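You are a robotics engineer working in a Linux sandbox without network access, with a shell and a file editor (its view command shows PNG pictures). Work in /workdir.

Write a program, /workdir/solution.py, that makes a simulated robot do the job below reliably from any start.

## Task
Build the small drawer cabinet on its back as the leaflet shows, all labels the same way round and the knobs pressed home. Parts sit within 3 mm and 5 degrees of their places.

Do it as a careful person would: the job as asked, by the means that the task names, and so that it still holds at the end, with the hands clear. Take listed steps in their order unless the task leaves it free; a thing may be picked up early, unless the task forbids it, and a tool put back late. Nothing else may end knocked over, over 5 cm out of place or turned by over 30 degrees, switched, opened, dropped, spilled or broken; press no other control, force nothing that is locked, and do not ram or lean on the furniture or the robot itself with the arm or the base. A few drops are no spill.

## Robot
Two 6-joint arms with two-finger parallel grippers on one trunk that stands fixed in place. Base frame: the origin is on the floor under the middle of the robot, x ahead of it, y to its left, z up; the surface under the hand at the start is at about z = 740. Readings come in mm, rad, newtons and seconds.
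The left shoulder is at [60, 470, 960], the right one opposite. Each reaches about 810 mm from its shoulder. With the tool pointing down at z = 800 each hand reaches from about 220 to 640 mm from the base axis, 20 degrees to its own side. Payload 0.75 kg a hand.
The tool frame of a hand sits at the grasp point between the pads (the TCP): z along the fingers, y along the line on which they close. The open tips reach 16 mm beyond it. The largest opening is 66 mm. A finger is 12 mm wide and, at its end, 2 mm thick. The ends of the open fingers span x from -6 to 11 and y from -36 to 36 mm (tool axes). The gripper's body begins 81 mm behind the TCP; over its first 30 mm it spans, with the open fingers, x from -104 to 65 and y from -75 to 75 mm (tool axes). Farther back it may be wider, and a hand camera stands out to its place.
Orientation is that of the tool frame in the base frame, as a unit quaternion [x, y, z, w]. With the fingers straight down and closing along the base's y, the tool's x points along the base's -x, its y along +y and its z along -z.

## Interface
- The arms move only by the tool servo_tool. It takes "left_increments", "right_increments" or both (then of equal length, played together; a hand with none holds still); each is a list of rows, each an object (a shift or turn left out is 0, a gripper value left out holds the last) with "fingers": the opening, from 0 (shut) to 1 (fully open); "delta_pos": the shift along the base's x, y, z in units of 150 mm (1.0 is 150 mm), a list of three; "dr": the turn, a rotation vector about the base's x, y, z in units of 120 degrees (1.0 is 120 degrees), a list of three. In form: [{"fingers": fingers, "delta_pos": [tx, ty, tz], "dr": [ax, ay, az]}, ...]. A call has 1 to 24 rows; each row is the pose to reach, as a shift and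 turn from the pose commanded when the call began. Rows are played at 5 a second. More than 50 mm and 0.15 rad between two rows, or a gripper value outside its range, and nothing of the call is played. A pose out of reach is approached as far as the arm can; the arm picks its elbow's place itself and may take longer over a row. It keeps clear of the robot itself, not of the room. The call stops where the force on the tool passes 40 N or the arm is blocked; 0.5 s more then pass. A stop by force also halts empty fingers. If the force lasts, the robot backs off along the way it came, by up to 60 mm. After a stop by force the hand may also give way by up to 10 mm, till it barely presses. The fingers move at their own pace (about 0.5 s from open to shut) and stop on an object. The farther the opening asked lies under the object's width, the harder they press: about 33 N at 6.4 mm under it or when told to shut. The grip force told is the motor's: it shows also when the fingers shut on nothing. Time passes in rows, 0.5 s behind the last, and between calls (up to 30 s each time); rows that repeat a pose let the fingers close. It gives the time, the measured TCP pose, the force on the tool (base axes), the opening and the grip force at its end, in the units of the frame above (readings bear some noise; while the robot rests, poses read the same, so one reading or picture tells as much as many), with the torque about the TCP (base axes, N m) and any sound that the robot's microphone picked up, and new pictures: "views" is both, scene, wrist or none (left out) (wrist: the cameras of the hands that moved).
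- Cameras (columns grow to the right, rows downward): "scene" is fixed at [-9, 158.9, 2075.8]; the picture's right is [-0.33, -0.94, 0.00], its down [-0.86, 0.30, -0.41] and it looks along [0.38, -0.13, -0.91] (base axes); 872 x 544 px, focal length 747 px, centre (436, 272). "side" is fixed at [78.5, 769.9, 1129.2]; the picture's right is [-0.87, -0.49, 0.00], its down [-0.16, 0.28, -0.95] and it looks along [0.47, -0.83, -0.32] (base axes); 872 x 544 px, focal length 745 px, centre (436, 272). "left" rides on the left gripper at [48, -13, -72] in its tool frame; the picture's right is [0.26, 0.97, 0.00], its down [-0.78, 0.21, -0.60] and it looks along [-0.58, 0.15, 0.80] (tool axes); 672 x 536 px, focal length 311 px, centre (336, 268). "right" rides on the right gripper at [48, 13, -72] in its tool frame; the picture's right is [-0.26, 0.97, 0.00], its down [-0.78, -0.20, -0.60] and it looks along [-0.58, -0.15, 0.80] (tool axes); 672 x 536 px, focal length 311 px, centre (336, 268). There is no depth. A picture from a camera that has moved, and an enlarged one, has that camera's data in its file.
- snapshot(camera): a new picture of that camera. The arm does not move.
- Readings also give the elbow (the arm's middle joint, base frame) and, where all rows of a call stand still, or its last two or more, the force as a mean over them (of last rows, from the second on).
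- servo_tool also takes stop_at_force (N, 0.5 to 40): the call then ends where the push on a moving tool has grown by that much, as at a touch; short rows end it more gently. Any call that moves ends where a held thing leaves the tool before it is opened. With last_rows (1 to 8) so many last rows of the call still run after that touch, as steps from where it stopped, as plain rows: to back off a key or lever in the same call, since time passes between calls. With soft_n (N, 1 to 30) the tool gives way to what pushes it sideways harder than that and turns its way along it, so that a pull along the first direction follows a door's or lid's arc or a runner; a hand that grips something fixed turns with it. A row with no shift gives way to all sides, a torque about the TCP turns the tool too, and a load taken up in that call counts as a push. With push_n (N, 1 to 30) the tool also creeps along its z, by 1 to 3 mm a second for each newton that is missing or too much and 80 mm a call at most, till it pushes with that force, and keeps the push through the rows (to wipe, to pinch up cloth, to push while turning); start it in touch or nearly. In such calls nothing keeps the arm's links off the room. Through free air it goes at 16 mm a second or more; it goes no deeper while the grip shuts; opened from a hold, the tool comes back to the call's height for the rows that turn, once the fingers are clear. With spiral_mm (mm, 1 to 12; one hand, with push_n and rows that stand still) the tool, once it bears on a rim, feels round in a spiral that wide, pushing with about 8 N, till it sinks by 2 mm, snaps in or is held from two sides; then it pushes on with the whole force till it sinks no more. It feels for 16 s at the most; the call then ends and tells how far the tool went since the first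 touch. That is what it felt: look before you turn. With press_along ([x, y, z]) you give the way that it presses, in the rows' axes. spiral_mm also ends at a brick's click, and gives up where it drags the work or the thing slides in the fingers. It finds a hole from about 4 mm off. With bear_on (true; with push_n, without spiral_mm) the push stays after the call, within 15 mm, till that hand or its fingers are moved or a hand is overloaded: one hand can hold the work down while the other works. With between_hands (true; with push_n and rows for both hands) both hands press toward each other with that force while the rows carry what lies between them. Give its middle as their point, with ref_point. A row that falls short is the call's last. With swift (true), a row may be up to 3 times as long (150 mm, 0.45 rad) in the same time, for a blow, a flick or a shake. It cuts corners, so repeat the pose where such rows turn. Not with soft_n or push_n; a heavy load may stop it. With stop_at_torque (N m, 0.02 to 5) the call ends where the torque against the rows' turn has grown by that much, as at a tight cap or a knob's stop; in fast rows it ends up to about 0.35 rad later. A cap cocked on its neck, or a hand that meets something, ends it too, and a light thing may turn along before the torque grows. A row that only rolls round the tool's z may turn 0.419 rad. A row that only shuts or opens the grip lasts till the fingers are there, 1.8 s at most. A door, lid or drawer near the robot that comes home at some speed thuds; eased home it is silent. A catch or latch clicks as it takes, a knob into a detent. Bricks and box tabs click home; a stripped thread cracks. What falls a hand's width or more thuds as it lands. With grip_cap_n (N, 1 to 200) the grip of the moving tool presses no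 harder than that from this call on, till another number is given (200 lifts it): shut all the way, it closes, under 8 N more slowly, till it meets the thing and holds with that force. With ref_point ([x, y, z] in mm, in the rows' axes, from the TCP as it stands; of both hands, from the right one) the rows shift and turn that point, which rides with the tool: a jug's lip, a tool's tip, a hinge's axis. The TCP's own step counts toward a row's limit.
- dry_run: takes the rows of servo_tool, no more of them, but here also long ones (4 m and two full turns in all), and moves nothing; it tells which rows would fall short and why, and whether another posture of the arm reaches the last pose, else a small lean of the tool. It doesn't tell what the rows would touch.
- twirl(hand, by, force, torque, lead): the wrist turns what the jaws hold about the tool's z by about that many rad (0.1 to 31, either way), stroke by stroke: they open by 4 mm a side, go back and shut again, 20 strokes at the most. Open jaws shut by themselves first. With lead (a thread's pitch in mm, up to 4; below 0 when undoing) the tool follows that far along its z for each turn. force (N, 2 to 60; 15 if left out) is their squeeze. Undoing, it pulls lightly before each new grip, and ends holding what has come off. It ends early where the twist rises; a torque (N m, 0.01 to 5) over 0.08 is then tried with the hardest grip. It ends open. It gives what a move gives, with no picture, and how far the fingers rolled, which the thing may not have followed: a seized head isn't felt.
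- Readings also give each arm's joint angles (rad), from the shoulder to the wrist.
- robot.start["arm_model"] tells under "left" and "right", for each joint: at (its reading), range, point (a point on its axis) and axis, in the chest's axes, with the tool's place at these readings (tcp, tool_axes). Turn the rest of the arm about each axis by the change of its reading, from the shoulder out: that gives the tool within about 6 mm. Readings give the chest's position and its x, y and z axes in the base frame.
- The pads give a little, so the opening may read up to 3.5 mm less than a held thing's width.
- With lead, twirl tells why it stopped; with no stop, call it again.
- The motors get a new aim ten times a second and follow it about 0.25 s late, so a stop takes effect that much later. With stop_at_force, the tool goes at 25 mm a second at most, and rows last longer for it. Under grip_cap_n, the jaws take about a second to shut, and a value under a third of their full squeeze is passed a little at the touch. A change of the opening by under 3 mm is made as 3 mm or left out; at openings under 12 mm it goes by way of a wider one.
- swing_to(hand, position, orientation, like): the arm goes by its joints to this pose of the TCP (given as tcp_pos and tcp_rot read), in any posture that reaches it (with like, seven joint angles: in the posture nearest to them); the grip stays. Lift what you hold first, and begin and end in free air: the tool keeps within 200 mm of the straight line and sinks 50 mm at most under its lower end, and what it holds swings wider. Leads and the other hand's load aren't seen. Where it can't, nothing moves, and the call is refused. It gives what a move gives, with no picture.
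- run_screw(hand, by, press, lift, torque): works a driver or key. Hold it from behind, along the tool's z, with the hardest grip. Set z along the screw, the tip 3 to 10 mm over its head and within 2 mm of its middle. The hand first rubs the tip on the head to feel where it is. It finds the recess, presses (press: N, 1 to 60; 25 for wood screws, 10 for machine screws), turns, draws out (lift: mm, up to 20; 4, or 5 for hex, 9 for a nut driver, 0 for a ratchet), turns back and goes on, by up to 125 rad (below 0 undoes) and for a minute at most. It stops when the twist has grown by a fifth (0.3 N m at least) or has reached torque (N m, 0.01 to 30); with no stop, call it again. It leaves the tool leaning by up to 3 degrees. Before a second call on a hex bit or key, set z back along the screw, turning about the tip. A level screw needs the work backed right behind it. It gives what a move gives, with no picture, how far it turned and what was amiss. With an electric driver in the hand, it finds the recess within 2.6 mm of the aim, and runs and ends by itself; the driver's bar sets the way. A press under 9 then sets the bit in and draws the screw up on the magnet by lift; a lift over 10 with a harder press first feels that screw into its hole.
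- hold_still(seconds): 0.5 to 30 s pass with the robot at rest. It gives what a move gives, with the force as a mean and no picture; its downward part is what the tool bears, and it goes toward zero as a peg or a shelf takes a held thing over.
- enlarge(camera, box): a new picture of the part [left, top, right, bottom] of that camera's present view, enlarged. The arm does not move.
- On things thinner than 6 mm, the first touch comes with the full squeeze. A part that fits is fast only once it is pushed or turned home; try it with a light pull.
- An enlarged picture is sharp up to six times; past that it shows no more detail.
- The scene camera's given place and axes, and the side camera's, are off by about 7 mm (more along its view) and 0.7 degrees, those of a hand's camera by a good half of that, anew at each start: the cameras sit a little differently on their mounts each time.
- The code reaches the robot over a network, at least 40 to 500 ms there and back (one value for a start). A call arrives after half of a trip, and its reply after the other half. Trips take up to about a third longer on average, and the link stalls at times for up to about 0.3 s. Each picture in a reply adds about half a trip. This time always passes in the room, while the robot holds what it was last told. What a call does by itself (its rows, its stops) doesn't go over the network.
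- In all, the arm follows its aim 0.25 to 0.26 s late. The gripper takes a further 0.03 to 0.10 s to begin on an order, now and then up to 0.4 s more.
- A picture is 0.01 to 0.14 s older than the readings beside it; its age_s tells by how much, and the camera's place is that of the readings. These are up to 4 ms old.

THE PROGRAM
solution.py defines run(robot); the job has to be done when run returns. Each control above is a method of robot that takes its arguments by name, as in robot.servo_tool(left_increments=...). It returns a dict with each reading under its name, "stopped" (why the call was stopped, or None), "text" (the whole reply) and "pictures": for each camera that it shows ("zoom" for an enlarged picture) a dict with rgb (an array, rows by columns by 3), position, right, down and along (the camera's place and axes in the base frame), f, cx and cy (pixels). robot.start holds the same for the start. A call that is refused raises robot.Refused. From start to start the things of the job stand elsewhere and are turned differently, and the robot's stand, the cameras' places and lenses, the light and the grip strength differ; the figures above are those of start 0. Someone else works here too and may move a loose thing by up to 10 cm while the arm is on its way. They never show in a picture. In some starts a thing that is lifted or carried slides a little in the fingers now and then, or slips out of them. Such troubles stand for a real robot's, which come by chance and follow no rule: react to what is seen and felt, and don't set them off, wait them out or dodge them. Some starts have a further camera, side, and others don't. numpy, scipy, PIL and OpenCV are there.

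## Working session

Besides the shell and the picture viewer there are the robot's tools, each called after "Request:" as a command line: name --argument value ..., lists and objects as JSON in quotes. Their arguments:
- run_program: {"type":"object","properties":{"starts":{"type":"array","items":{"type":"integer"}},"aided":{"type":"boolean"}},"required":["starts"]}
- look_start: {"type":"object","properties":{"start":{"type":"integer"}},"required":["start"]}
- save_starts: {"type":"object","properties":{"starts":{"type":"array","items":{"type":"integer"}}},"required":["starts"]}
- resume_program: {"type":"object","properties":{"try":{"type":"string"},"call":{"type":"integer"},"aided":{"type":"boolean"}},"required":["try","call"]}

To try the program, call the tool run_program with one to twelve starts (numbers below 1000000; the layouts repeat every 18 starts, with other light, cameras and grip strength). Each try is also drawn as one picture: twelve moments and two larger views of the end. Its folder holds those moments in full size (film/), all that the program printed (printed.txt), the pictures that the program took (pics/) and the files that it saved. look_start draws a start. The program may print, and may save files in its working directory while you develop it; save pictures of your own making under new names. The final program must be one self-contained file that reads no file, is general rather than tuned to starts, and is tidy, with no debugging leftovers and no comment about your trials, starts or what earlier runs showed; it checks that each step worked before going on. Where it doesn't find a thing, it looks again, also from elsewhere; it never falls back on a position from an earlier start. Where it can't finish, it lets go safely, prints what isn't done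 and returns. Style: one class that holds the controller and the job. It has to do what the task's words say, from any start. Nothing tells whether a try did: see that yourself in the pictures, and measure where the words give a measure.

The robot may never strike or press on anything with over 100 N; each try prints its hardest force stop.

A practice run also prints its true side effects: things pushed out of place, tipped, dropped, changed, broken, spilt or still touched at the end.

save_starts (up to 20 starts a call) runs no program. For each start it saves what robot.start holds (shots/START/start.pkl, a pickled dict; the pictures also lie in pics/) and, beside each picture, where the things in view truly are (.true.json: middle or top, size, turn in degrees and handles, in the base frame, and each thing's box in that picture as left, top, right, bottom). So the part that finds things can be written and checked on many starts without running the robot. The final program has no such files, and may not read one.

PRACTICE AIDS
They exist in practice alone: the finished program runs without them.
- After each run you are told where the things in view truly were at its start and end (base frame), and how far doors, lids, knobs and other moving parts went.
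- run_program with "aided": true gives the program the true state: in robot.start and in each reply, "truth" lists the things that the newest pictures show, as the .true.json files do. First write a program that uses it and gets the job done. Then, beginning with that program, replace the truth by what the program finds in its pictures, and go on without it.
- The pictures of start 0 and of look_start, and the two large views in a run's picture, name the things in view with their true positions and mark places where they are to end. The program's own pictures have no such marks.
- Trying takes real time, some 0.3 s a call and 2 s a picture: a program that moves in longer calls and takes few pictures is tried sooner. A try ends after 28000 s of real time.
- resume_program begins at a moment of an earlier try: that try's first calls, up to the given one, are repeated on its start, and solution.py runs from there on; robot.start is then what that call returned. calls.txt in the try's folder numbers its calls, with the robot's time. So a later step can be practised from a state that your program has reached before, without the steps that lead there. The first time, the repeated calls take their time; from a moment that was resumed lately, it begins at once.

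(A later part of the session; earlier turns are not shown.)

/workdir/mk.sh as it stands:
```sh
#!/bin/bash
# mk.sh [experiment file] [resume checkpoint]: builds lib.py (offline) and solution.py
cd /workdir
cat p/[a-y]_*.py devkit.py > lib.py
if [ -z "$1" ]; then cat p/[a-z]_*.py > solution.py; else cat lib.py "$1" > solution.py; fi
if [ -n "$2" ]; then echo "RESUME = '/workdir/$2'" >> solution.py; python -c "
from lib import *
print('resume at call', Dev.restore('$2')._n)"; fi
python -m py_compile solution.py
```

```bash
cd /workdir && cat p/g_job.py p/z_run.py
```

```text
    # ------------------------------------------------------------------------ the survey

    def survey(self):
        """Finds everything on the table. What was not looked at stays out of bounds."""
        rack_views, views = [], []
        for y in 230, 160, 300, 230:
            self.look_round(self.left, [(470, y)] * 3, rack_views, (100, 150, 90))
            if self.find_rack(rack_views[-4:]):
                break
        else:
            raise Setback("the rack of panels is not to be found")
        self.look_round(self.right, TRAY_SIDE, views)
        for spots in [(600, -150), (600, -50), (600, 50)], [(680, -100), (680, 0), (680, 100)], []:
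            leaflet = self.find_leaflet(self.album + rack_views + views)
            if leaflet.match > 0.7 and leaflet.shown > 300:
                self.add_thing("leaflet", LEAFLET, leaflet.local)
                self.unexplored = self.unexplored[:1]
                break
            self.look_round(self.right, spots, views)
        self.find_drawers(views)
        tray = self.find_tray(self.album + views)
        if tray.match < 0.6:
            raise Setback("the tray is not to be found")
        self.tray = self.add_thing("tray", TRAY, tray.local)
        self.table_edge = self.find_table_edge(self.album + views)
        self.find_knobs(views)
        self.unexplored, self.album = boxes((at(self.rack.local)[0] + 130, 1000, 200, 900, TABLE, TABLE + 125)), []

    def loose(self, *kinds):
        return [t for t in self.things if t.shape.kind in kinds and t.parent is None]

    def forget(self, things):
        self.things = [t for t in self.things if not any(t is gone for gone in things)]

    def find_drawers(self, views):
        """Finds the drawers that are not in the cabinet, adding views where these leave doubt."""
        self.forget(self.loose("drawer"))
        for colour, shape, _, _ in sorted(DRAWERS, key=lambda row: ("blue", "red", "green", "yellow", "wide").index(row[0])):
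            if self.named(colour + " drawer"):
                continue
            for spots in (), WHOLE_TABLE[:3], WHOLE_TABLE[3:], None:
                trial = self.find_drawer(shape, colour, views)
                if trial and trial.match > 0.75 and trial.score > 150 and trial.lead > 30:
                    self.add_thing(colour + " drawer", shape, trial.local)
                    break
                if spots is None:
                    print(f"The {colour} drawer is not to be found.")
                    break
                self.look_round(self.right, ([apply(trial.local, 44 * Z)[0, :2]] * 2 if trial else []) + list(spots), views)

    def find_knobs(self, views):
        """Finds the knobs that are not in the cabinet. One that seems to lie about gets a look from near."""
        self.forget(self.loose("knob"))
        for T in self.find_standing_knobs(views):
            self.add_thing("knob", KNOB, T)
        missing = len(HOLES) - sum(t.shape is KNOB for t in self.things)
        for T in self.find_lying_knobs(views)[:missing + 3] if missing > 0 else []:
            around = apply(T, 18 * Z) + (CUBE + Z) * (16, 16, 3)
            near, _ = self.views_of(self.right, around, 3, elevations=(50, 65, 80), distances=(170, 210, 260))
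            T, likeness = self.fit_knob_tilt(near, T)
            if likeness > 0.66:
                self.add_thing("knob", KNOB, T)
                missing -= 1
                if not missing:
                    break

    def survey_loose(self):
        """Looks anew for the drawers and knobs, which may have been moved."""
        kept, self.unexplored = self.unexplored, boxes((180, 1000, -900, 900, TABLE, TABLE + 125))
        try:
            views = self.look_round(self.right, TRAY_SIDE, [])
            self.find_drawers(views)
            self.find_knobs(views)
        finally:
            self.unexplored = kept

    # ------------------------------------------------------------------------ making room

    def free_spots(self, thing, rests, reserved):
        """Poses in which the thing can rest on the table or on the tray, clear of everything else."""
        x, y, angle = grid(np.arange(self.table_edge + 25, 660, 20), np.arange(-555, 0, 15), range(0, 360, 30))
        poses = (flat(x, y, self.floor(np.c_[x, y, 0 * x]), angle)[:, None] @ rests).reshape(-1, 4, 4)
        hulls = poses @ thing.shape.hull
        rims, bearing = apply(grown(hulls, 8), CUBE), apply(grown(hulls, 12), CUBE * 0.6)
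        level = (self.floor(bearing.reshape(-1, 3)).reshape(-1, 8) > TABLE).all(1)
        level |= gap(hulls[:, None], self.tray.local @ TRAY.hull) > 15
        others = np.concatenate([ROBOT_BODY, WALL, self.obstacles(skip=[thing, self.tray])[len(self.room):], reserved])
        room = gap(hulls[:, None], others)
        usable = level & (room > (22 if np.ptp(rims[0, :, 2]) > 80 else 10)) & (rims[..., 0].min(1) > self.table_edge + 5)
        return poses[usable], (norm(at(poses)[:, :2] - (430, -300)) / 400 - room / 60)[usable]

    def set_down(self, arm, T):
        self.bring(arm, shift(z=10) @ T)
        self.carry(arm, shift(z=-0.5) @ T, stride=2, free=False)
        self.let_go(arm)

    def resting_ways(self, thing):
        """Ways for a drawer or knob to rest, best first, each with the grips that take it on from there."""
        if thing.shape is KNOB:
            return [(KNOB_LYING, LYING_KNOB_GRIPS)]
        place = next(cell for cell in CELLS if cell.name == thing.name)
        tools = self.site @ np.array([way.poses for way in place.ways])[:, None] @ place.grips.holds[:, None]
        fitting = self.ease_along(self.right, self.angles(self.right, tools)).max(0) > 0.25
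        front, wall, *_ = drawer_carrying_grips(thing.shape)
        on_side = shift(z=23.5) @ turn(X, 90) @ shift(z=-44)
        on_end = shift(z=thing.shape.size[0] / 2) @ turn(Y, np.array([90, -90])) @ shift(z=-44)
        slanted = [chosen(grips, abs(grips.holds[:, 2, 2] + 0.7) < 0.1) for grips in (wall, front)]
        return [(np.eye(4), chosen(place.grips, fitting & (place.grips.cost < 0.25))), (on_side, slanted[0]),
                (on_end, slanted[1]), (on_side, chosen(wall, wall.cost < 0.15))]

    def plan_laying(self, thing, reserved=NO_BOXES):
        """A grip for moving a drawer or knob to a free spot from which it can be taken on to its place, or None."""
        families = knob_carrying_grips(thing.local) if thing.shape is KNOB else drawer_carrying_grips(thing.shape)
        options = [(arm, grips) for arm in self.arms for grips in families if self.access(arm, thing, grips)[0].max() > 0]
        for rests, next_grips in self.resting_ways(thing) if options else []:
            spots, costs = self.free_spots(thing, rests, reserved)
            if not len(spots) or not len(next_grips.holds):
                continue
            ease, room = np.concatenate([self.access(self.right, thing, next_grips, some, self.loose("drawer"), self.site @ CABINET)
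                                         for some in np.array_split(spots, len(spots) // 300 + 1)], 1)
            prospect = np.where(ease > 0.15, 2 * np.minimum(ease, 0.6) + 0.1 * room - next_grips.cost, -np.inf).max(1)
            good = prospect > -np.inf
            spots, costs = spots[good], (costs - prospect + 0.3 * self.random.random(len(costs)))[good]
            # A knob that was propped up is let go as it was, and drops flat.
            propped = inv(KNOB_LYING) @ knob_resting(min(tilt(thing.local), 120)) if thing.shape is KNOB else np.eye(4)
            ways = shift(z=np.array([25, 0])) @ spots[:, None] @ propped
            plan = self.best_of(self.plan_grip(arm, thing, grips, ways, costs) for arm, grips in options)
            if plan:
                plan.spot, plan.release = spots[plan.way], ways[plan.way, 1]
                return plan
        return None

    def lay_anew(self, plan):
        self.take(plan)
        self.lift(plan.arm, 40)
        if plan.thing.shape is not KNOB:
            self.fit_held([self.shoot(plan.arm)], plan.thing)
        self.set_down(plan.arm, plan.release)
        plan.thing.local = plan.spot

    def fixtures(self):
        return np.concatenate([ROBOT_BODY] + [t.local @ t.shape.hull for t in self.loose("rack", "tray", "leaflet")])

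    def drag_way(self, site):
        """Poses along which the board slides to the site without meeting anything fixed, or None."""
        start = self.board.local @ turn(Z, 180 * (site[:3, 0] @ self.board.local[:3, 0] < 0))
        needed = min(gap(start @ BOARD.hull[None], self.fixtures())[0] - 1, 8)
        for attempt in range(300):
            via = between(start, site, self.random.uniform(0.2, 0.8))
            via = via @ flat(*self.random.normal(size=2) * min(attempt, 60), 0, self.random.normal() * min(attempt / 3, 25))
            way = np.concatenate([between(start, via, np.arange(6) / 6), between(via, site, np.arange(7) / 6)])
            if gap(way[:, None] @ BOARD.hull, self.fixtures()).min() >= needed and at(way)[:, 0].min() > self.table_edge + 55:
                return way @ inv(start) @ self.board.local
        return None

    def choose_site(self):
        """Where on the table the left arm reaches all of the carcass best, and the right arm all the cells."""
        x, y, angle = grid(np.arange(max(self.table_edge + 68, 310), 440, 12), range(-130, 80, 8), range(0, 360, 10))
        sites = np.concatenate([self.board.local @ turn(Z, np.array([0, 180])), flat(x, y, TABLE, angle)])
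        overhang = self.table_edge - corners(BOARD, sites)[..., 0].min(1)
        usable = (gap(sites[:, None] @ BOARD.hull, self.fixtures()) > 13) & (overhang < 66)
        sites, merits = sites[usable], []
        for arm, places in (self.left, CARCASS), (self.right, CELLS):
            for place in places:
                some, start = place.grips.few, 1
                if arm is self.left:
                    gone = self.loose("side") if place.shape is not SIDE else ()
                    start = np.max([self.access(arm, t, place.grips, gone=gone)[0][some] for t in self.candidates(place)], 0)
                tools = np.array([way.poses[[0, 5, -2]] for way in place.ways])[:, None] @ place.grips.holds[some, None]
                ease = np.minimum(start, [self.ease_along(arm, self.angles(arm, site @ tools)) for site in sites])
                merits.append((2 * np.minimum(ease, 0.6) + 3 * np.minimum(ease, 0.1) - place.grips.cost[some]).max((1, 2)))
        turned = abs(wrap(heading(sites[:, :3, 0]) - heading(self.board.local[:3, 0]), 180))
        merit = (np.min(merits, 0) + np.mean(merits, 0) - turned / 300 - np.maximum(overhang[usable], 0) / 150
                 + 0.15 * sites[:, 0, 1])
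        return next((site for site in sites[np.argsort(-merit)[:40]] if self.drag_way(site) is not None), self.board.local)

    def locate_board(self):
        points = apply(self.board.local @ shift(z=1 if len(self.cabinet()) == 1 else 90), BOARD.points[::8])
        for arm in self.right, self.left, self.right:
            view = self.look(arm, points, elevations=(60, 75, 88), distances=(260, 320), share=0.6,
                             cost=lambda qs, cameras: 0.3 * abs(qs - arm.q).sum(1) + self.random.random(len(qs)))
            last = flat(*at(self.board.local)[:2], TABLE, heading(self.board.local[:3, 0]))
            for T in [last] + self.search_board(view) if view else []:
                self.board.local = T @ turn(Z, 180 * (T[:3, 0] @ last[:3, 0] < 0))
                try:
                    return self.find_cabinet(view)
                except Setback:
                    self.board.local = last
        raise Setback("the board is not to be found")

    def drag_board(self, way):
        """Pinches the board's rim beside a groove and slides it along the way, or as much of it as one grip allows."""
        for count, grips in product((13, 9, 6, 4), BOARD_GRIPS):
            plan = self.best_of(self.plan_grip(arm, self.board, grips, [way[:count]]) for arm in self.arms)
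            if plan:
                break
        else:
            raise Setback("no way to take hold of the board")
        arm = plan.arm
        self.take(plan)
        height = shift(z=at(self.world(self.board))[2] - TABLE)
        self.carry(arm, *height @ way[1:count], stride=4, free=False)
        for _ in range(2):
            lag = (at(way[count - 1]) - at(self.world(self.board))) * (1, 1, 0)
            self.glide(arm, pose(place=np.clip(lag, -15, 15)) @ self.tool_at(arm, arm.aim), stride=3, free=False)
        self.glide(arm, arm.tool.local, free=False)
        self.let_go(arm)
        arm.fingers = FULL_OPENING
        self.locate_board()

    def place_board(self):
        """Takes one step toward having the board at its site. Tells whether it is there."""
        if self.site is None:
            self.site = self.choose_site()
        if self.site[:3, 0] @ self.board.local[:3, 0] < 0:
            self.board.local = self.board.local @ turn(Z, 180)
        there = norm(corners(BOARD, self.site) - corners(BOARD, self.board.local)).max() < 13
        way = self.board.local[None] if there else self.drag_way(self.site)
        if way is None:
            self.site = None
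            raise Setback("no way to slide the board")
        swept = (way[:, None] @ BOARD.hull)[:, 0]
        in_the_way = [t for t in self.loose("drawer", "knob") if not (t.shape is KNOB and tilt(t.local) < 8)
                      and gap(t.local @ t.shape.hull[None], swept)[0] < (3 if there else 10)]
        plan = next(filter(None, (self.plan_laying(thing, swept) for thing in in_the_way)), None)
        if plan:
            self.lay_anew(plan)
        elif not there:
            self.drag_board(way)
            if in_the_way:
                self.survey_loose()
        return there and not plan

    # ------------------------------------------------------------------------ the job

    def unfilled(self, places):
        return [place for place in places if not any(place is done for done in self.done)]

    def candidates(self, place):
        return [t for t in self.loose(place.shape.kind) if t.name == place.name]

    def plan_mounting(self, place):
        ways = self.board.local @ np.array([way.poses for way in place.ways])
        plans = []
        for thing in self.candidates(place):
            grips = LYING_KNOB_GRIPS if thing.shape is KNOB and tilt(thing.local) > 8 else place.grips
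            plans += [self.plan_grip(arm, thing, grips, ways, place.costs) for arm in self.arms]
        plan = self.best_of(plans)
        if plan:
            plan.place = place
        return plan

    def mount_one(self, places):
        """Takes one step toward filling these places. Tells whether all are filled."""
        places = self.unfilled(places)
        if not places:
            return True
        plan = next((arm.grip for arm in self.arms if arm.held), None)
        if plan is None:
            # A panel with little choice gets the first pick from the rack; a drawer that is easy makes room.
            plans = [plan for plan in map(self.plan_mounting, places[:1] if places[0].shape is KNOB else places) if plan]
            plan = (max if places[0].shape.kind == "drawer" else min)(plans, key=lambda plan: plan.merit, default=None)
            if places[0].shape.kind in ("drawer", "knob") and (plan is None or plan.ease < 0.2 and not self.moves[plan.thing.name]):
                things = [t for place in places for t in self.candidates(place) if t.shape is not KNOB or tilt(t.local) > 8]
                detour = next(filter(None, map(self.plan_laying, sorted(things, key=lambda t: self.moves[t.name]))), None)
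                if detour and self.moves[detour.thing.name] < 8:
                    self.moves[detour.thing.name] += 1
                    self.lay_anew(detour)
                    return False
            if plan is None:
                raise Setback(f"no {places[0].name} can be taken up")
            self.take(plan)
            self.lift(plan.arm, 60)
        self.insert(plan.arm, plan.place, plan.way)
        self.done.append(plan.place)
        return False

    def recover(self):
        """Gets the hands into free air, and looks anew at whatever may have moved."""
        for arm in self.arms:
            if not arm.in_step:
                self.resync(arm)
            if arm.held and not (self.grips_it(arm) and hasattr(arm.grip, "place")):
                self.let_go(arm)
            elif arm.held:
                self.lift(arm, 100, stride=4, free=False)
            elif self.clearance(arm, arm.q[None])[0] < 20:
                self.set_fingers(arm, max(arm.opening, arm.grip.opening if arm.grip else 0))
                self.draw_back(arm, free=False)
            arm.fingers = 0 if arm.held else FULL_OPENING
        if not any(arm.held for arm in self.arms):
            self.locate_board()
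            self.survey_loose()

    def persist(self, step, *arguments):
        """Repeats a step until it tells that it is through; after a setback it looks again and goes on."""
        setbacks, troubled = 0, False
        for _ in range(40):
            try:
                if troubled:
                    self.recover()
                troubled = False
                if step(*arguments):
                    return
            except Setback as setback:
                print(f"Setback: {setback}.")
                setbacks, troubled = setbacks + 1, True
                if setbacks > 5:
                    raise
        raise Setback("the work does not get on")

    def build(self):
        try:
            self.calibrate()
            self.survey()
            self.persist(self.place_board)
            for places in CARCASS[:2], CARCASS[2:4], CARCASS[4:5], CARCASS[5:6], CARCASS[6:], CELLS, HOLES:
                self.persist(self.mount_one, places)
        except Setback as setback:
            print(f"Stopped: {setback}.")
        for arm in self.arms:
            self.park(arm)

def run(robot):
    CabinetBuilder(robot).build()
```

```bash
cd /workdir && cat devkit.py; cat x/full.py; cat t/stray.py; cat t/stray2.py; cat t/ed.py; cat t/lg.py; ls t x
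```

```text
# ============================================================================ DEV ONLY
import pickle, time, os, traceback, glob
np.set_printoptions(precision=2, suppress=True, linewidth=200)
LOGFILE = None
def note(*a):
    if LOGFILE:
        with open(LOGFILE, 'a') as f: print(*a, file=f)
    else: print(*a, flush=True)
class Spy:
    def __init__(s, robot, n=0):
        s.r, s.start, s.Refused, s.n, s.log, s.truth, s.clock = robot, robot.start, robot.Refused, n, [], {}, 0
        s.note(robot.start)
    def note(s, r):
        s.clock = r.get('clock', s.clock)
        if r.get('truth'): s.truth = r['truth']
    def __getattr__(s, name):
        def call(**kw):
            try: r = getattr(s.r, name)(**kw)
            except s.Refused as e: note(f'[{s.n}] REFUSED', name, str(e)[:200]); s.log.append(dict(n=s.n, name=name, refused=str(e), pics={})); raise
            s.n += 1; s.note(r)
            s.log.append(dict(n=s.n, name=name, r={k: v for k, v in r.items() if k not in ('pictures', 'arm_model')},
                              pics={c: {k: v for k, v in p.items() if k != 'rgb'} for c, p in r.get('pictures', {}).items()}))
            if r.get('stopped'): note(f'[{s.n}] STOPPED', r['stopped'])
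            for line in r['text'].split('\n'):
                if line.strip() and line.split(':')[0] not in r and 'picture' not in line and 'truth' not in line and not r.get('stopped'): note(f'[{s.n}] text:', line[:200])
            return r
        return call
def strip(v):
    d = dict(vars(v)); d.pop('smooth', None); d['rgb'] = cv2.imencode('.png', d['rgb'])[1]; d['local'] = d['local'] if d['parent'] is None else d['parent'].local @ d['local']; d['parent'] = None; return d
def unstrip(d):
    v = Record(**d); v.rgb = cv2.imdecode(d['rgb'], 1); v.smooth = cv2.GaussianBlur(v.rgb.astype(np.float32), (0, 0), 0.7); return v
def montage(name, ims, nc=2, sc=1.0):
    ims = [cv2.resize(i, None, fx=sc, fy=sc, interpolation=cv2.INTER_AREA) if sc != 1 else i for i in ims]
    h = max(i.shape[0] for i in ims); w = max(i.shape[1] for i in ims); W = np.zeros((h * ((len(ims) + nc - 1) // nc), w * nc, 3), np.uint8)
    for k, i in enumerate(ims): W[(k // nc) * h:(k // nc) * h + i.shape[0], (k % nc) * w:(k % nc) * w + i.shape[1]] = i
    cv2.imwrite(name, W[..., ::-1])
SHAPES = {k: v for k, v in list(globals().items()) if isinstance(v, Record) and hasattr(v, 'hull')}
class Pk(pickle.Pickler):
    def persistent_id(s, o):
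        for k, v in SHAPES.items():
            if o is v: return ('shape', k)
        for k, v in enumerate(PLACES):
            if o is v: return ('place', k)
    def reducer_override(s, o):
        return NotImplemented
class Upk(pickle.Unpickler):
    def persistent_load(s, p): return (SHAPES if p[0] == 'shape' else PLACES)[p[1]]
class Dev(CabinetBuilder):
    def say(s, *a): note(f'[{s.robot.n} t={s.robot.clock:.0f}]', *a)
    def play(s, arm, path, *a, **k):
        q0=arm.q; r=CabinetBuilder.play(s, arm, path, *a, **k)
        if s.robot.log: s.robot.log[-1]['m']=dict(arm=arm.name,sent=arm.sent,read=arm.q-arm.offsets,q0=q0-arm.offsets,slack=arm.slack,aim=arm.aim-arm.offsets,held=bool(arm.held))
        return r
    def checkpoint(s, name, **extra):
        d = {k: v for k, v in vars(s).items() if k != 'robot'}; d['_n'] = s.robot.n; d['_x'] = extra; d['_truth'] = s.robot.truth
        with open(f'ck_{name}.pkl', 'wb') as f: Pk(f).dump(d)
    @classmethod
    def restore(cls, path, robot=None):
        s = cls.__new__(cls); s.__dict__.update(Upk(open(path, 'rb')).load())
        s.robot = Spy(robot, s._n) if robot else Record(n=0, clock=0)
        if not (abs(s.room - WALL).max((1, 2)) < 1).any(): s.room = np.concatenate([s.room, WALL])
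        s.moves = getattr(s, "moves", Counter())
        return s
    def draw(s, view, things=None, scale=1, screens=False):
        im = cv2.resize(view.rgb, None, fx=scale, fy=scale, interpolation=cv2.INTER_CUBIC)
        things = s.things if things is None else things
        solid = np.concatenate([s.world(t, view) @ t.shape.solid for t in list(s.things) + list(things)] + [view.screens])
        for t in things:
            e = s.edge_samples(view, t, solid, 3)
            if e:
                ok = (abs(e.place[:, 3]) < 1.3) & (e.weight[:, 3] > 0)
                for p, o in zip(s.project(view.lens, s.world(view), e.points), ok):
                    cv2.circle(im, tuple(int(((c + .5) * scale - .5) * 16) for c in p), 14, (255, 0, 255) if o else (0, 255, 255), -1, cv2.LINE_AA, 4)
        if screens:
            for box in apply(inv(s.world(view)) @ view.screens, CUBE):
                if box[:, 2].min() > 3:
                    p = box @ view.lens.T; cv2.polylines(im, [cv2.convexHull((p[:, :2] / p[:, 2:] * scale).astype(np.int32))], True, (255, 128, 0), 1)
        return im
D6 = np.array([1, 1, 1, 57.3, 57.3, 57.3])
def six(A, B): return (untwist(inv(A) @ B) * D6).round(1)
class Full(Dev):
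    """The job with a log line for each step and a checkpoint before each."""
    HOOK = None
    def ck(s, name):
        if not s.HOOK: s.checkpoint(f'{s.robot.n:04d}'); s.say('CK', name)
    def calibrate(s):
        if not s.sightings: Dev.calibrate(s); s.say('calibrated', len(s.sightings), [a.tips_sighting is not None for a in s.arms], at(s.board.local).round(), heading(s.board.local[:3, 0]).round()); s.ck('cal')
    def survey(s):
        if not s.tray: Dev.survey(s); s.tell()
    def survey_loose(s): Dev.survey_loose(s); s.tell()
    def tell(s): s.say('loose:', *[f"{t.name[:3]}({t.local[0,3]:.0f},{t.local[1,3]:.0f},{t.local[2,2]:.1f})" for t in s.loose('drawer', 'knob')])
    def place_board(s):
        if s.done: return True
        s.ck('board'); r = Dev.place_board(s); s.say('board', r, at(s.board.local).round(), heading(s.board.local[:3, 0]).round(), 'site', at(s.site).round(), heading(s.site[:3, 0]).round()); return r
    def mount_one(s, places):
        if not all(any(p is q for q in s.done) for p in places) and not any(a.held for a in s.arms): s.ck(f'{len(s.done)} done')
        return Dev.mount_one(s, places)
    def take(s, g):
        T = s.world(g.thing); s.say('take', g.thing.name, g.arm.name, f'merit {g.merit:.1f} lean {np.degrees(np.arccos(np.clip(-(T @ g.take)[2, 2], -1, 1))):.0f}', at(T).round(), 'for', at(g.place.ways[g.way].home).round() if hasattr(g, 'place') else '-')
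        try: Dev.take(s, g)
        finally: s.say('  taken: open', g.arm.opening, 'moved', six(T, s.world(g.thing)))
    def refit(s, view, t):
        T = t.local; r = Dev.refit(s, view, t); s.say('  refit', t.shape.kind, r, round(t.match, 2), six(T, t.local)); return r
    def fit_knob_tilt(s, views, T):
        r = Dev.fit_knob_tilt(s, views, T); s.say('  knob?', at(T).round(), len(views), 'views', at(r[0]).round(), 'tilt', tilt(r[0]).round(), round(r[1], 2)); return r
    def set_down(s, arm, T): s.say('set down', at(T).round(), T[:3, 2]); Dev.set_down(s, arm, T)
    def watch(s, arm, *a):
        b, t = s.board.local, arm.held.local; r = Dev.watch(s, arm, *a)
        s.say('  watch: board', six(b, s.board.local), 'held', six(t, arm.held.local), round(arm.held.match, 2), arm.held.shown); return r
    def lead_in(s, arm, place, way, board):
        r = Dev.lead_in(s, arm, place, way, board); s.say('  lead_in', r, six(board @ way.home, s.world(arm.held))); return r
    def latch_in(s, arm, way, board):
        r = Dev.latch_in(s, arm, way, board); s.say('  latch_in', r, six(board @ way.home, s.world(arm.held))); return r
    def misplacement(s, views, t):
        r = Dev.misplacement(s, views, t); s.say('  misplaced', round(r, 1), round(t.match, 2), t.shown, six(t.home, t.local)); return r
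    def press_home(s, arm, point):
        r = Dev.press_home(s, arm, point); s.say('  press', s.snapped); return r
    def recover(s): s.ck('RECOVER'); Dev.recover(s)
PLACES = CARCASS + CELLS + HOLES
class Replay:
    """Plays the replies of an earlier try back."""
    class Refused(Exception): pass
    def __init__(s, folder, n):
        log = pickle.load(open(folder + '/log.pkl', 'rb')); files = sorted(glob.glob(folder + '/pics/*.png'), key=lambda f: int(os.path.basename(f).split('_')[0]))
        for e in log[::-1]:
            for c in list(e['pics'])[::-1]: e['pics'][c]['file'] = files.pop()
        s.log, s.start = [e for e in log if e['n'] > n or e['n'] == n and 'refused' in e], {}
    def __getattr__(s, name):
        def call(**kw):
            if not s.log: raise EOFError
            e = s.log.pop(0); assert e['name'] == name, (e['n'], e['name'], name)
            if 'refused' in e: raise s.Refused(e['refused'])
            return dict(e['r'], pictures={c: dict(p, rgb=cv2.imread(p['file'])[..., ::-1].copy()) for c, p in e['pics'].items()})
        return call
def replay(folder, n, cls=None):
    d = (cls or Full).restore(f'{folder}/ck_{n:04d}.pkl', Replay(folder, n)); d.HOOK = True; return d
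def views_from(folder, d, a, b, name=None):
    """The views of calls a..b of a try, with d's calibration."""
    out, last, keep = [], None, d.robot
    for e in Replay(folder, 0).log:
        if 'refused' in e: continue
        if 'left_tcp_pos' in e['r']: last = e['r']
        for c, p in e['pics'].items():
            if a <= e['n'] <= b:
                d.read(last); pic = dict(p, rgb=cv2.imread(p['file'])[..., ::-1].copy())
                arm = min(d.arms, key=lambda x: norm(at(x.tool.local) - p['position']))
                d.robot = Record(snapshot=lambda camera: dict(pictures={camera: pic})); v = d.shoot(arm); v.n = e['n']
                if name in (None, arm.name): out.append(v)
    d.robot = keep
    return out
def run(robot):
    global LOGFILE
    LOGFILE = 'log.txt'
    d = Full.restore(RESUME, robot) if RESUME else Full(Spy(robot))
    try: experiment(d)
    except Exception: traceback.print_exc(limit=-3); d.say('FAILED'); d.checkpoint('fail')
    print('done', len(d.done), 'of 17; calls', d.robot.n, 'cpu', round(time.process_time()))
    pickle.dump(d.robot.log, open('log.pkl', 'wb'))
RESUME = None
def experiment(d):
    d.build()
import sys; sys.path.insert(0,'/workdir')
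from lib import *
d=Dev.restore('runs/047_start32/ck_0634.pkl')
V=[v for v in views_from('runs/047_start32',d,565,634,'right') if v.zoom<1.1]
V=[v for v in V if v.n in (568,573,575,577,579,581,583,585,599,601)]
d.forget(d.loose('drawer'))
for c,shape in ('red',DRAWER),('green',DRAWER),('yellow',DRAWER),('wide',WIDE_DRAWER),('blue',DRAWER):
    t0=time.time(); t=d.find_drawer(shape,c,V)
    if t: print(c,apply(t.local,44*Z).round(),tilt(t.local).round(),round(t.match,2),round(t.score),round(t.lead),round(time.time()-t0))
    if t and t.score>150: d.add_thing(c+' drawer',shape,t.local)
montage('v/a.png',[d.draw(v,d.loose('drawer')) for v in V if v.n in (568,573,601,599)],2,1)
import resource; print('MB',resource.getrusage(resource.RUSAGE_SELF).ru_maxrss//1024)
import sys; sys.path.insert(0,'/workdir')
from lib import *
d=Dev.restore('runs/047_start32/ck_0634.pkl')
V=[v for v in views_from('runs/047_start32',d,565,634,'right') if v.zoom<1.1]
V=[v for v in V if v.n in (568,573,575,577,579,581,583,585,599,601)]
d.forget(d.loose('drawer'))
P=d.peaks
def peaks(*a,**k):
    r=P(*a,**k); print('   ',*[f'{at(T).round()} t{tilt(T):.0f} {s:.3f}' for T,s in r]); return r
d.peaks=peaks
Tr=d.try_drawer
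def tr(*a):
    t=Tr(*a); print('      try',apply(t.local,44*Z).round(),t.local[:3,2].round(2),t.local[:3,1].round(2),round(t.match,2),round(t.score)); return t
d.try_drawer=tr
ims=[]
for c in 'green','yellow':
    d.find_drawer(DRAWER,c,V)
    W=[v for v in V if v.n in (568,573,601)]
    ims+=[np.dstack([np.nan_to_num(i,nan=0.3)*255]*3).astype(np.uint8) for i in d.tinted(W,c)]
montage('v/a.png',[v.rgb for v in W]+ims,3,0.7)
def sub(p,*pairs):
    p='/workdir/'+p; s=open(p).read()
    for a,b in zip(pairs[::2],pairs[1::2]):
        assert a in s,(p,a); s=s.replace(a,b)
    open(p,'w').write(s)
def cut(p,start,end,new):
    p='/workdir/'+p; s=open(p).read(); i=s.index(start); j=s.index(end,i) if end else len(s)
    open(p,'w').write(s[:i]+new+s[j:])
import sys,pickle,numpy as np
np.set_printoptions(precision=1,suppress=True,linewidth=200)
run,a,b=sys.argv[1],int(sys.argv[2]),int(sys.argv[3]); last={}
for e in pickle.load(open(f'/workdir/runs/{run}/log.pkl','rb')):
    r=e.get('r',{}); ch=[]
    for k,t in enumerate(r.get('truth') or []):
        c=np.array(t['centre']); L=last.setdefault(t['name'],[])
        if not any(np.linalg.norm(c-o)<2 for o in L): L.append(c); ch.append(f"{t['name'][:9]}{c.round()}/{t.get('turn',t.get('turn_deg',''))}")
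    if a<=e['n']<=b:
        m=e.get('m'); s=''
        if m: n=m['arm']; s=f"{n[0]} {np.array(r[n+'_tcp_pos'])} F{np.array(r[n+'_contact_force']).round()} o{r[n+'_opening']} lag{((m['sent']-m['read'])*1000).round()}"
        print(e['n'],e['name'][:5],round(r.get('clock',0)),s,*ch)
t:
all1.py
b1.py
b2.py
b3.py
ck_yel.pkl
dg10.py
dg2.py
dg3.py
diag.py
dr0.py
dr1.py
dr2.py
dr3.py
dr4.py
dr5.py
e40.py
e41.py
e42.py
e43.py
e44.py
e45.py
e46.py
e47.py
ed.py
ed30.py
ed31.py
fix6.py
fr.py
fr2.py
fr3.py
g1.py
g2.py
g3.py
g4.py
g5.py
g6.py
g7.py
g8.py
k10.py
k11.py
k12.py
k2.py
k3.py
k4.py
k5.py
k6.py
k8.py
k9.py
kn0.py
kn1.py
kviews.pkl
lag.py
leaf.py
lg.py
lk.py
log.py
o1.txt
ortho.py
plan1.py
r1.py
r2.py
r3.py
r4.py
r5.py
r6.py
rack.py
reach.py
s10.py
s11.py
sim.py
simA.txt
simB.txt
simall.sh
site0.pkl
site1.pkl
site10.pkl
site11.pkl
site12.pkl
site13.pkl
site14.pkl
site15.pkl
site16.pkl
site17.pkl
site2.pkl
site4.pkl
site5.pkl
site6.pkl
site7.pkl
site8.pkl
site9.pkl
st.py
stiff.py
stray.py
stray2.py
things0.pkl
things1.pkl
things10.pkl
things12.pkl
things13.pkl
things14.pkl
things15.pkl
things17.pkl
things2.pkl
things4.pkl
things6.pkl
things8.pkl
tips.pkl
tips.py
tips2.py
tips3.py
tips4.py
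tipsv.pkl
v8.pkl
w1.py
w10
w8
yv.pkl

x:
cal.py
e1.py
e10.py
e11.py
e12.py
e13.py
e14.py
e15.py
e16.py
e17.py
e18.py
e19.py
e2.py
e3.py
e4.py
e5.py
e6.py
e7.py
e8.py
e9.py
fr.py
full.py
survey.py
```

```bash
cd /workdir && for s in 5 7 9 11 16; do echo "== $s"; cat runs/046_start$s/printed.txt | cut -c1-200 | tail -14; done
```

```text
== 5
Setback: no way to take hold of the board.
Setback: no way to take hold of the board.
Setback: no way to take hold of the board.
Setback: no way to take hold of the board.
Setback: no way to take hold of the board.
Setback: no way to take hold of the board.
Stopped: no way to take hold of the board.
done 0 of 17; calls 191 cpu 176
== 7
Setback: something is in the left hand's way.
Setback: no green drawer can be taken up.
Setback: the right arm was stopped: stopped in row 7 (right hand): the held thing left the tool; the commanded pose is now the measured one.
Setback: the green drawer is not where it was.
In pressing a knob, the right arm was stopped: stopped in row 4 (right hand): the force on the tool passed its limit at 40 N (the readings are from after the stop); the commanded pose is now the measu
Setback: the knob does not sit in its place.
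Setback: something is in the right hand's way.
Setback: the knob does not sit in its place.
Setback: no knob can be taken up.
Setback: no knob can be taken up.
Setback: no knob can be taken up.
Stopped: no knob can be taken up.
done 14 of 17; calls 1155 cpu 211
== 9
Setback: no way to take hold of the board.
Setback: no way to take hold of the board.
Setback: no way to take hold of the board.
Setback: no way to take hold of the board.
Setback: no way to take hold of the board.
Setback: no way to take hold of the board.
Stopped: no way to take hold of the board.
done 0 of 17; calls 146 cpu 167
== 11
Setback: the left arm was stopped: stopped in row 6 (left hand): the held thing left the tool; the commanded pose is now the measured one.
Setback: the plain panel is not where it was.
Setback: the fingers missed the plain panel.
Setback: the plain panel is not where it was.
Setback: the plain panel is not where it was.
Setback: the plain panel is not where it was.
Stopped: the plain panel is not where it was.
done 3 of 17; calls 329 cpu 176
== 16
Setback: the side does not go in.
Setback: the cabinet is not where it was.
Setback: out of the left arm's reach.
Setback: out of the left arm's reach.
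Setback: out of the left arm's reach.
Setback: out of the left arm's reach.
Stopped: out of the left arm's reach.
done 0 of 17; calls 329 cpu 62
```

```bash
cd /workdir && cat runs/046_start32/log.txt | cut -c1-170 | grep -v "refit\|taken\|CK" | head -120; cat t/sim.py; cat t/simall.sh
```

```text
[52 t=164] calibrated 16 [True, True] [515. -62. 740.] 84.0
[80 t=227] loose: blu(555,-271,1.0) red(654,-361,-0.0) gre(426,-349,1.0) yel(422,-264,1.0) wid(470,-436,1.0) kno(338,-453,1.0) kno(335,-403,1.0) kno(333,-353,1.0) kno(331
[80 t=227] take board right merit 1.4 lean 0 [515. -62. 740.] for -
[98 t=301] board False [335. -10. 740.] -112.0 site [334. -10. 740.] -110.0
[98 t=301] board True [335. -10. 740.] -112.0 site [334. -10. 740.] -110.0
[98 t=301] take side left merit 1.8 lean 10 [490. 156. 747.] for [96.  0.  4.]
[115 t=338]   watch: board [-0.1 -0.  -0.  -0.   0.   0. ] held [-4.   0.4 -1.8  0.1  2.9 -0.1] 0.81 1239
[123 t=360]   lead_in True [-1.9 -2.5  0.7 -0.1 -0.1 -0.2]
[127 t=367]   misplaced 1.3 0.92 305 [ 0.8 -0.2  0.9  0.1 -0.1  0. ]
[127 t=367] take side left merit 2.3 lean 0 [491. 300. 747.] for [-96.   0.   4.]
[145 t=414]   watch: board [ 2.2 -0.  -0.2 -0.   0.  -0. ] held [-4.  -0.7 -0.  -0.2 -0.   0.2] 0.91 1742
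[153 t=440]   lead_in False [ 0.6  7.1  6.7  0.6  0.6 -0.1]
[164 t=460]   watch: board [ 1.4  0.   0.2  0.  -0.   0.9] held [-2.5 -0.5  0.5 -0.4 -0.3 -0.5] 0.9 1671
[172 t=487]   lead_in True [-0.1  1.2 -0.9 -0.2  0.3 -0.2]
[176 t=493]   misplaced 0.8 0.99 152 [ 0.1  0.1 -0.4  0.   0.1 -0.1]
[176 t=493] take plain panel left merit 1.8 lean 30 [490. 120. 747.] for [ 0. 81. 12.]
[193 t=532]   watch: board [ 2.1 -5.  -0.5 -0.1  0.   0.5] held [-0.5  0.9  0.6  0.2  0.2  0. ] 0.81 828
[202 t=571]   latch_in False [-0.4  2.2  8.  -0.1 -0.9  0.9]
[214 t=594]   watch: board [-2.4 -0.2  0.2  0.  -0.  -0.5] held [ 0.7 -0.2  0.3 -0.2 -0.6  0. ] 0.9 754
[224 t=634]   latch_in False [ 0.7  4.3  9.7  0.5 -0.9  0.9]
[237 t=662]   watch: board [-0.9 -0.3  0.1  0.   0.   0.2] held [ 0.1 -0.3 -0.1  0.2 -0.1  0.2] 0.76 725
[246 t=701]   latch_in True [ 1.1  0.4  0.4  0.  -0.4  0.1]
[250 t=708]   misplaced 1.5 0.97 144 [-0.3 -0.  -1.1  0.2  0.2  0. ]
[250 t=708] take plain panel left merit 2.3 lean 0 [492. 336. 747.] for [  0. -81.  12.]
[267 t=741]   watch: board [-0.8  0.1  0.7 -0.  -0.  -0.1] held [-2.8  1.3  0.4 -0.5 -0.7  0.2] 0.74 821
[277 t=781]   latch_in True [-0.6  0.9  0.3  0.5 -0.2 -0.1]
[281 t=787]   misplaced 0.4 0.98 130 [-0.  -0.  -0.3 -0.1 -0.  -0.1]
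[281 t=787] take plain panel left merit 2.1 lean 5 [492. 225. 747.] for [  0. -27.  12.]
[300 t=828]   watch: board [ 1.   0.1 -0.3  0.  -0.   0. ] held [ 9.4 -0.6  1.9 -0.2 -0.1  0. ] 0.9 801
[311 t=868]   latch_in True [-0.9  0.3  1.1 -0.1 -0.1 -0.4]
[315 t=874]   misplaced 1.6 0.95 139 [ 0.1  0.  -1.4 -0.1 -0.1 -0.2]
[315 t=874] take slotted panel left merit 2.2 lean 10 [491. 192. 747.] for [ 0. 27. 12.]
[333 t=914]   watch: board [ 0.1  0.4 -0.2 -0.  -0.  -0.1] held [-0.2  0.8  0.4 -0.1 -0.2  0. ] 0.93 956
[343 t=955]   latch_in True [ 0.6  0.   0.2  0.1 -0.2 -0.1]
[347 t=961]   misplaced 1.5 0.92 184 [ 0.8  0.3  0.2  0.  -0.7 -0.1]
[347 t=961] take upright left merit 2.2 lean 5 [491. 264. 748.] for [ 0. 27. 12.]
[364 t=997]   watch: board [-0.6  0.3 -0.3 -0.   0.  -0.1] held [ 0.8  0.2  0.7  0.3  0.1 -0.3] 0.9 678
[380 t=1036]   lead_in True [-0.2 -0.7 -0.  -0.1 -0.  -0.2]
[384 t=1042]   misplaced 0.6 0.96 114 [-0.3 -0.1 -0.1  0.   0.4 -0.1]
[384 t=1042] take blue drawer right merit 1.9 lean 1 [ 555. -271.  752.] for [47.  0. 12.]
[396 t=1072]   watch: board [ 0.3 -0.2  0.7  0.  -0.1  0.3] held [-0.5  0.4 -4.   0.2 -0.  -0.2] 0.91 205
[405 t=1099]   lead_in True [-1.6 -1.7 12.7 -0.2  0.1 -0.2]
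[409 t=1105]   misplaced 4.4 0.95 162 [ 1.2 -0.3  3.9  0.  -0.5 -0.1]
[415 t=1112]   misplaced 1.6 0.89 594 [-0.9 -0.5 -0.  -0.  -0.4 -0.1]
[415 t=1112] take yellow drawer right merit 1.9 lean 0 [ 422. -264.  752.] for [47. 54. 12.]
[424 t=1132]   watch: board [-0.4 -0.4 -0.6  0.1  0.1 -0.2] held [-0.1 -0.1 -0.2 -0.2  0.1  0.1] 0.98 202
[434 t=1160]   lead_in True [-1.1 -1.7 13.8 -0.3 -0.1 -0.1]
[438 t=1166]   misplaced 1.8 0.97 155 [-0.5  0.3  1.5  0.  -0.1  0.1]
[438 t=1166] take green drawer right merit 1.1 lean 5 [ 426. -349.  752.] for [-47.   0.  12.]
[448 t=1190]   watch: board [ 0.1 -0.3 -0.5  0.1 -0.   0.1] held [-0.2 -0.8  0.8 -0.6  0.1  0.1] 0.99 202
[458 t=1219]   lead_in True [-1.  -1.1 14.5 -0.3  0.2 -0.2]
[462 t=1226]   misplaced 1.3 0.91 153 [-0.4  0.7 -0.3 -0.1 -0.2 -0.1]
[462 t=1226] take wide drawer right merit 4.8 lean 1 [ 470. -436.  751.] for -
[470 t=1245] set down [ 409. -300.  752.] [0. 0. 1.]
[475 t=1260] take wide drawer right merit 1.9 lean 0 [ 409. -300.  752.] for [  0. -54.  12.]
[485 t=1284]   watch: board [ 0.  -0.2  0.3  0.1  0.1 -0.3] held [-0.2 -0.3 -4.4 -0.2  0.1  0. ] 0.97 144
[495 t=1313]   lead_in True [-2.  -1.4 12.4 -0.4  0.5 -0.1]
[499 t=1320]   misplaced 3.0 0.97 159 [ 0.9  0.2  2.5  0.  -0.3  0. ]
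[505 t=1328]   misplaced 1.1 0.95 875 [-0.   0.2  0.8  0.1  0.1 -0. ]
[505 t=1328] take red drawer right merit 4.1 lean 20 [ 654. -361.  763.] for -
[513 t=1352] set down [ 427. -292.  776.] [ 0.5  -0.87  0.  ]
[519 t=1372] take red drawer right merit 4.7 lean 20 [ 427. -292.  776.] for -
[527 t=1393] set down [ 429. -300.  752.] [0. 0. 1.]
[533 t=1412] take red drawer right merit 1.7 lean 15 [ 429. -300.  752.] for [-47.  54.  12.]
[543 t=1434]   watch: board [ 1.  -0.4  0.5 -0.1  0.  -0.1] held [-0.1 -0.2 -0.  -0.2 -0.1  0.3] 0.95 197
[552 t=1464]   lead_in True [-0.6 -0.7 13.1 -0.2  0.2 -0. ]
[556 t=1470]   misplaced 1.5 0.99 123 [-1.6  0.5 -0.2 -0.1  1.3 -0. ]
[556 t=1470] take knob right merit 2.1 lean 0 [ 329. -254.  746.] for [  0. -54.  94.]
[575 t=1509]   watch: board [-0.3 -0.1  0.3 -0.1 -0.1  0.1] held [-0.2 -0.3  1.1 -0.8  0.9 -0. ] 0.87 242
[584 t=1531]   lead_in True [ 1.   0.8  1.1  0.2 -0.5  0.1]
[595 t=1558]   press True
[595 t=1558] take knob right merit 2.0 lean 15 [ 331. -303.  746.] for [-47.   0.  94.]
[614 t=1594]   watch: board [-0.4 -0.2 -0.5 -0.1  0.1  0.2] held [ 0.2  0.   2.2 -0.4 -1.2 -0. ] 0.74 226
[626 t=1628]   lead_in True [-1.1 -2.1  1.1 -0.2 -0.  -0.1]
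[636 t=1650]   press True
[636 t=1650] take knob right merit 2.1 lean 0 [ 333. -353.  746.] for [47.  0. 94.]
[654 t=1686]   watch: board [-0.1 -0.9  0.3 -0.1  0.2  0. ] held [-0.4 -0.6  1.4 -0.7  0.3  0. ] 0.86 182
[663 t=1709]   lead_in True [-0.5  1.3  1.8  0.   0.4 -0. ]
[673 t=1730]   press True
[673 t=1730] take knob right merit 1.9 lean 15 [ 335. -403.  746.] for [-47.  54.  94.]
[694 t=1776]   watch: board [-0.1  1.  -1.3 -0.   0.  -0.1] held [ 0.8  0.9 -0.4  0.1  0.4 -0. ] 0.56 229
[702 t=1798]   lead_in True [-0.3  0.6  1.4  0.2  0.3 -0.4]
[714 t=1822]   press True
[714 t=1822] take knob right merit 1.8 lean 15 [ 338. -453.  746.] for [47. 54. 94.]
[733 t=1860]   watch: board [ 0.1  0.1  1.1 -0.1  0.1  0. ] held [-0.   0.1 -0.1  0.3  0.8  0. ] 0.84 194
[742 t=1885]   lead_in True [ 0.6 -0.7  0.8 -0.3 -0.5 -0.6]
[750 t=1902]   press True
import sys; sys.path.insert(0,'/workdir')
from tr import *
def tb(d):
    d.persist(d.place_board)
    for places in CARCASS[:2], CARCASS[2:4], CARCASS[4:5], CARCASS[5:6], CARCASS[6:], CELLS, HOLES:
        try:
            while not d.mount_one(places): pass
        except Setback: traceback.print_exc(limit=-4); d.checkpoint('simfail'); return
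class Sim(Dev):
    def play(s,arm,path,fingers=None,**k):
        arm.q=arm.aim=path[-1]; arm.sent=s.order(arm,arm.q); arm.tool.local=s.tool_at(arm,arm.q); arm.in_step=True
        if fingers is not None: arm.fingers=fingers
        arm.opening=arm.fingers if arm.fingers>0 else arm.grip.width
    def resync(s,arm): arm.in_step=True
    def shoot(s,*a): return Record(local=np.eye(4),parent=None)
    def refit(s,*a): return True
    def fit(s,*a,**k): pass
    def find_cabinet(s,*a): pass
    def fit_held(s,v,t): t.match=1
    def misplacement(s,v,t): t.local=t.home; return 0
    def locate_board(s): s.board.local=flat(*at(s.board.local)[:2],TABLE,heading(s.board.local[:3,0]))
    def survey_loose(s): pass
    def push(s,arm,p,f,T): s.glide(arm,T); s.snapped=True
    def watch_knob(s,arm,view,drawer): arm.held.match=1; return s.board.local
    def loaded(s,arm,poses,*a): return poses
    def views_of(s,arm,points,count,**o):
        v,c=Dev.views_of(s,arm,points,count,**o)
        if len(v)<2: print(f'<{len(v)} views>',end=' ')
        return v,c
    def take(s,g):
        lean=np.degrees(np.arccos(np.clip(-(s.world(g.thing)@g.take)[2,2],-1,1)))
        print(f"{g.thing.name[:6].strip()}{'' if hasattr(g,'place') else '*'}:{g.arm.name[0]}{g.merit:.1f}/{lean:.0f}",end=' '); Dev.take(s,g)
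    def set_down(s,arm,T): print(f'->({T[0,3]:.0f},{T[1,3]:.0f})',end=' '); Dev.set_down(s,arm,T)
for n in (map(int,sys.argv[1:]) if len(sys.argv)>1 else STARTS):
    d=Sim.__new__(Sim); d.__dict__.update(Upk(open(f'/workdir/t/site{n}.pkl','rb')).load()); d.robot=Record(n=0,clock=0,truth=None); t0=time.time()
    d.room=np.concatenate([d.room,WALL]); d.moves=Counter(); d.site=d.choose_site()
    for a in d.arms: a.grip=None
    for k in d.loose('knob'):
        for c,az in ((374.3,-160.6),119),((299.4,-237),-172),((298.6,-303.6),-178):
            if tilt(k.local)>8 and norm(at(k.local)[:2]-c)<16 and n in (2,5,15): T=flat(0,0,TABLE,az)@knob_resting(120); k.local=shift(*(c-apply(T,12*Z)[0,:2]))@T
    print(n,at(d.site)[:2].round(),round(heading(d.site[:3,0])),f'{time.time()-t0:.0f}s',end=' ')
    Sim.calibrate=Sim.survey=lambda s:None
    d.build() if not os.environ.get("TB") else tb(d); print(f'{time.time()-t0:.0f}s',flush=True)
import resource; print('MB',resource.getrusage(resource.RUSAGE_SELF).ru_maxrss//1024)
cd /workdir; ./mk.sh x/full.py
timeout 1500 python t/sim.py 0 1 2 4 5 6 7 8 > t/simA.txt 2>&1 & timeout 1500 python t/sim.py 9 10 11 12 13 14 15 16 17 > t/simB.txt 2>&1; wait; cat t/simA.txt t/simB.txt | uniq | cut -c1-700
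```

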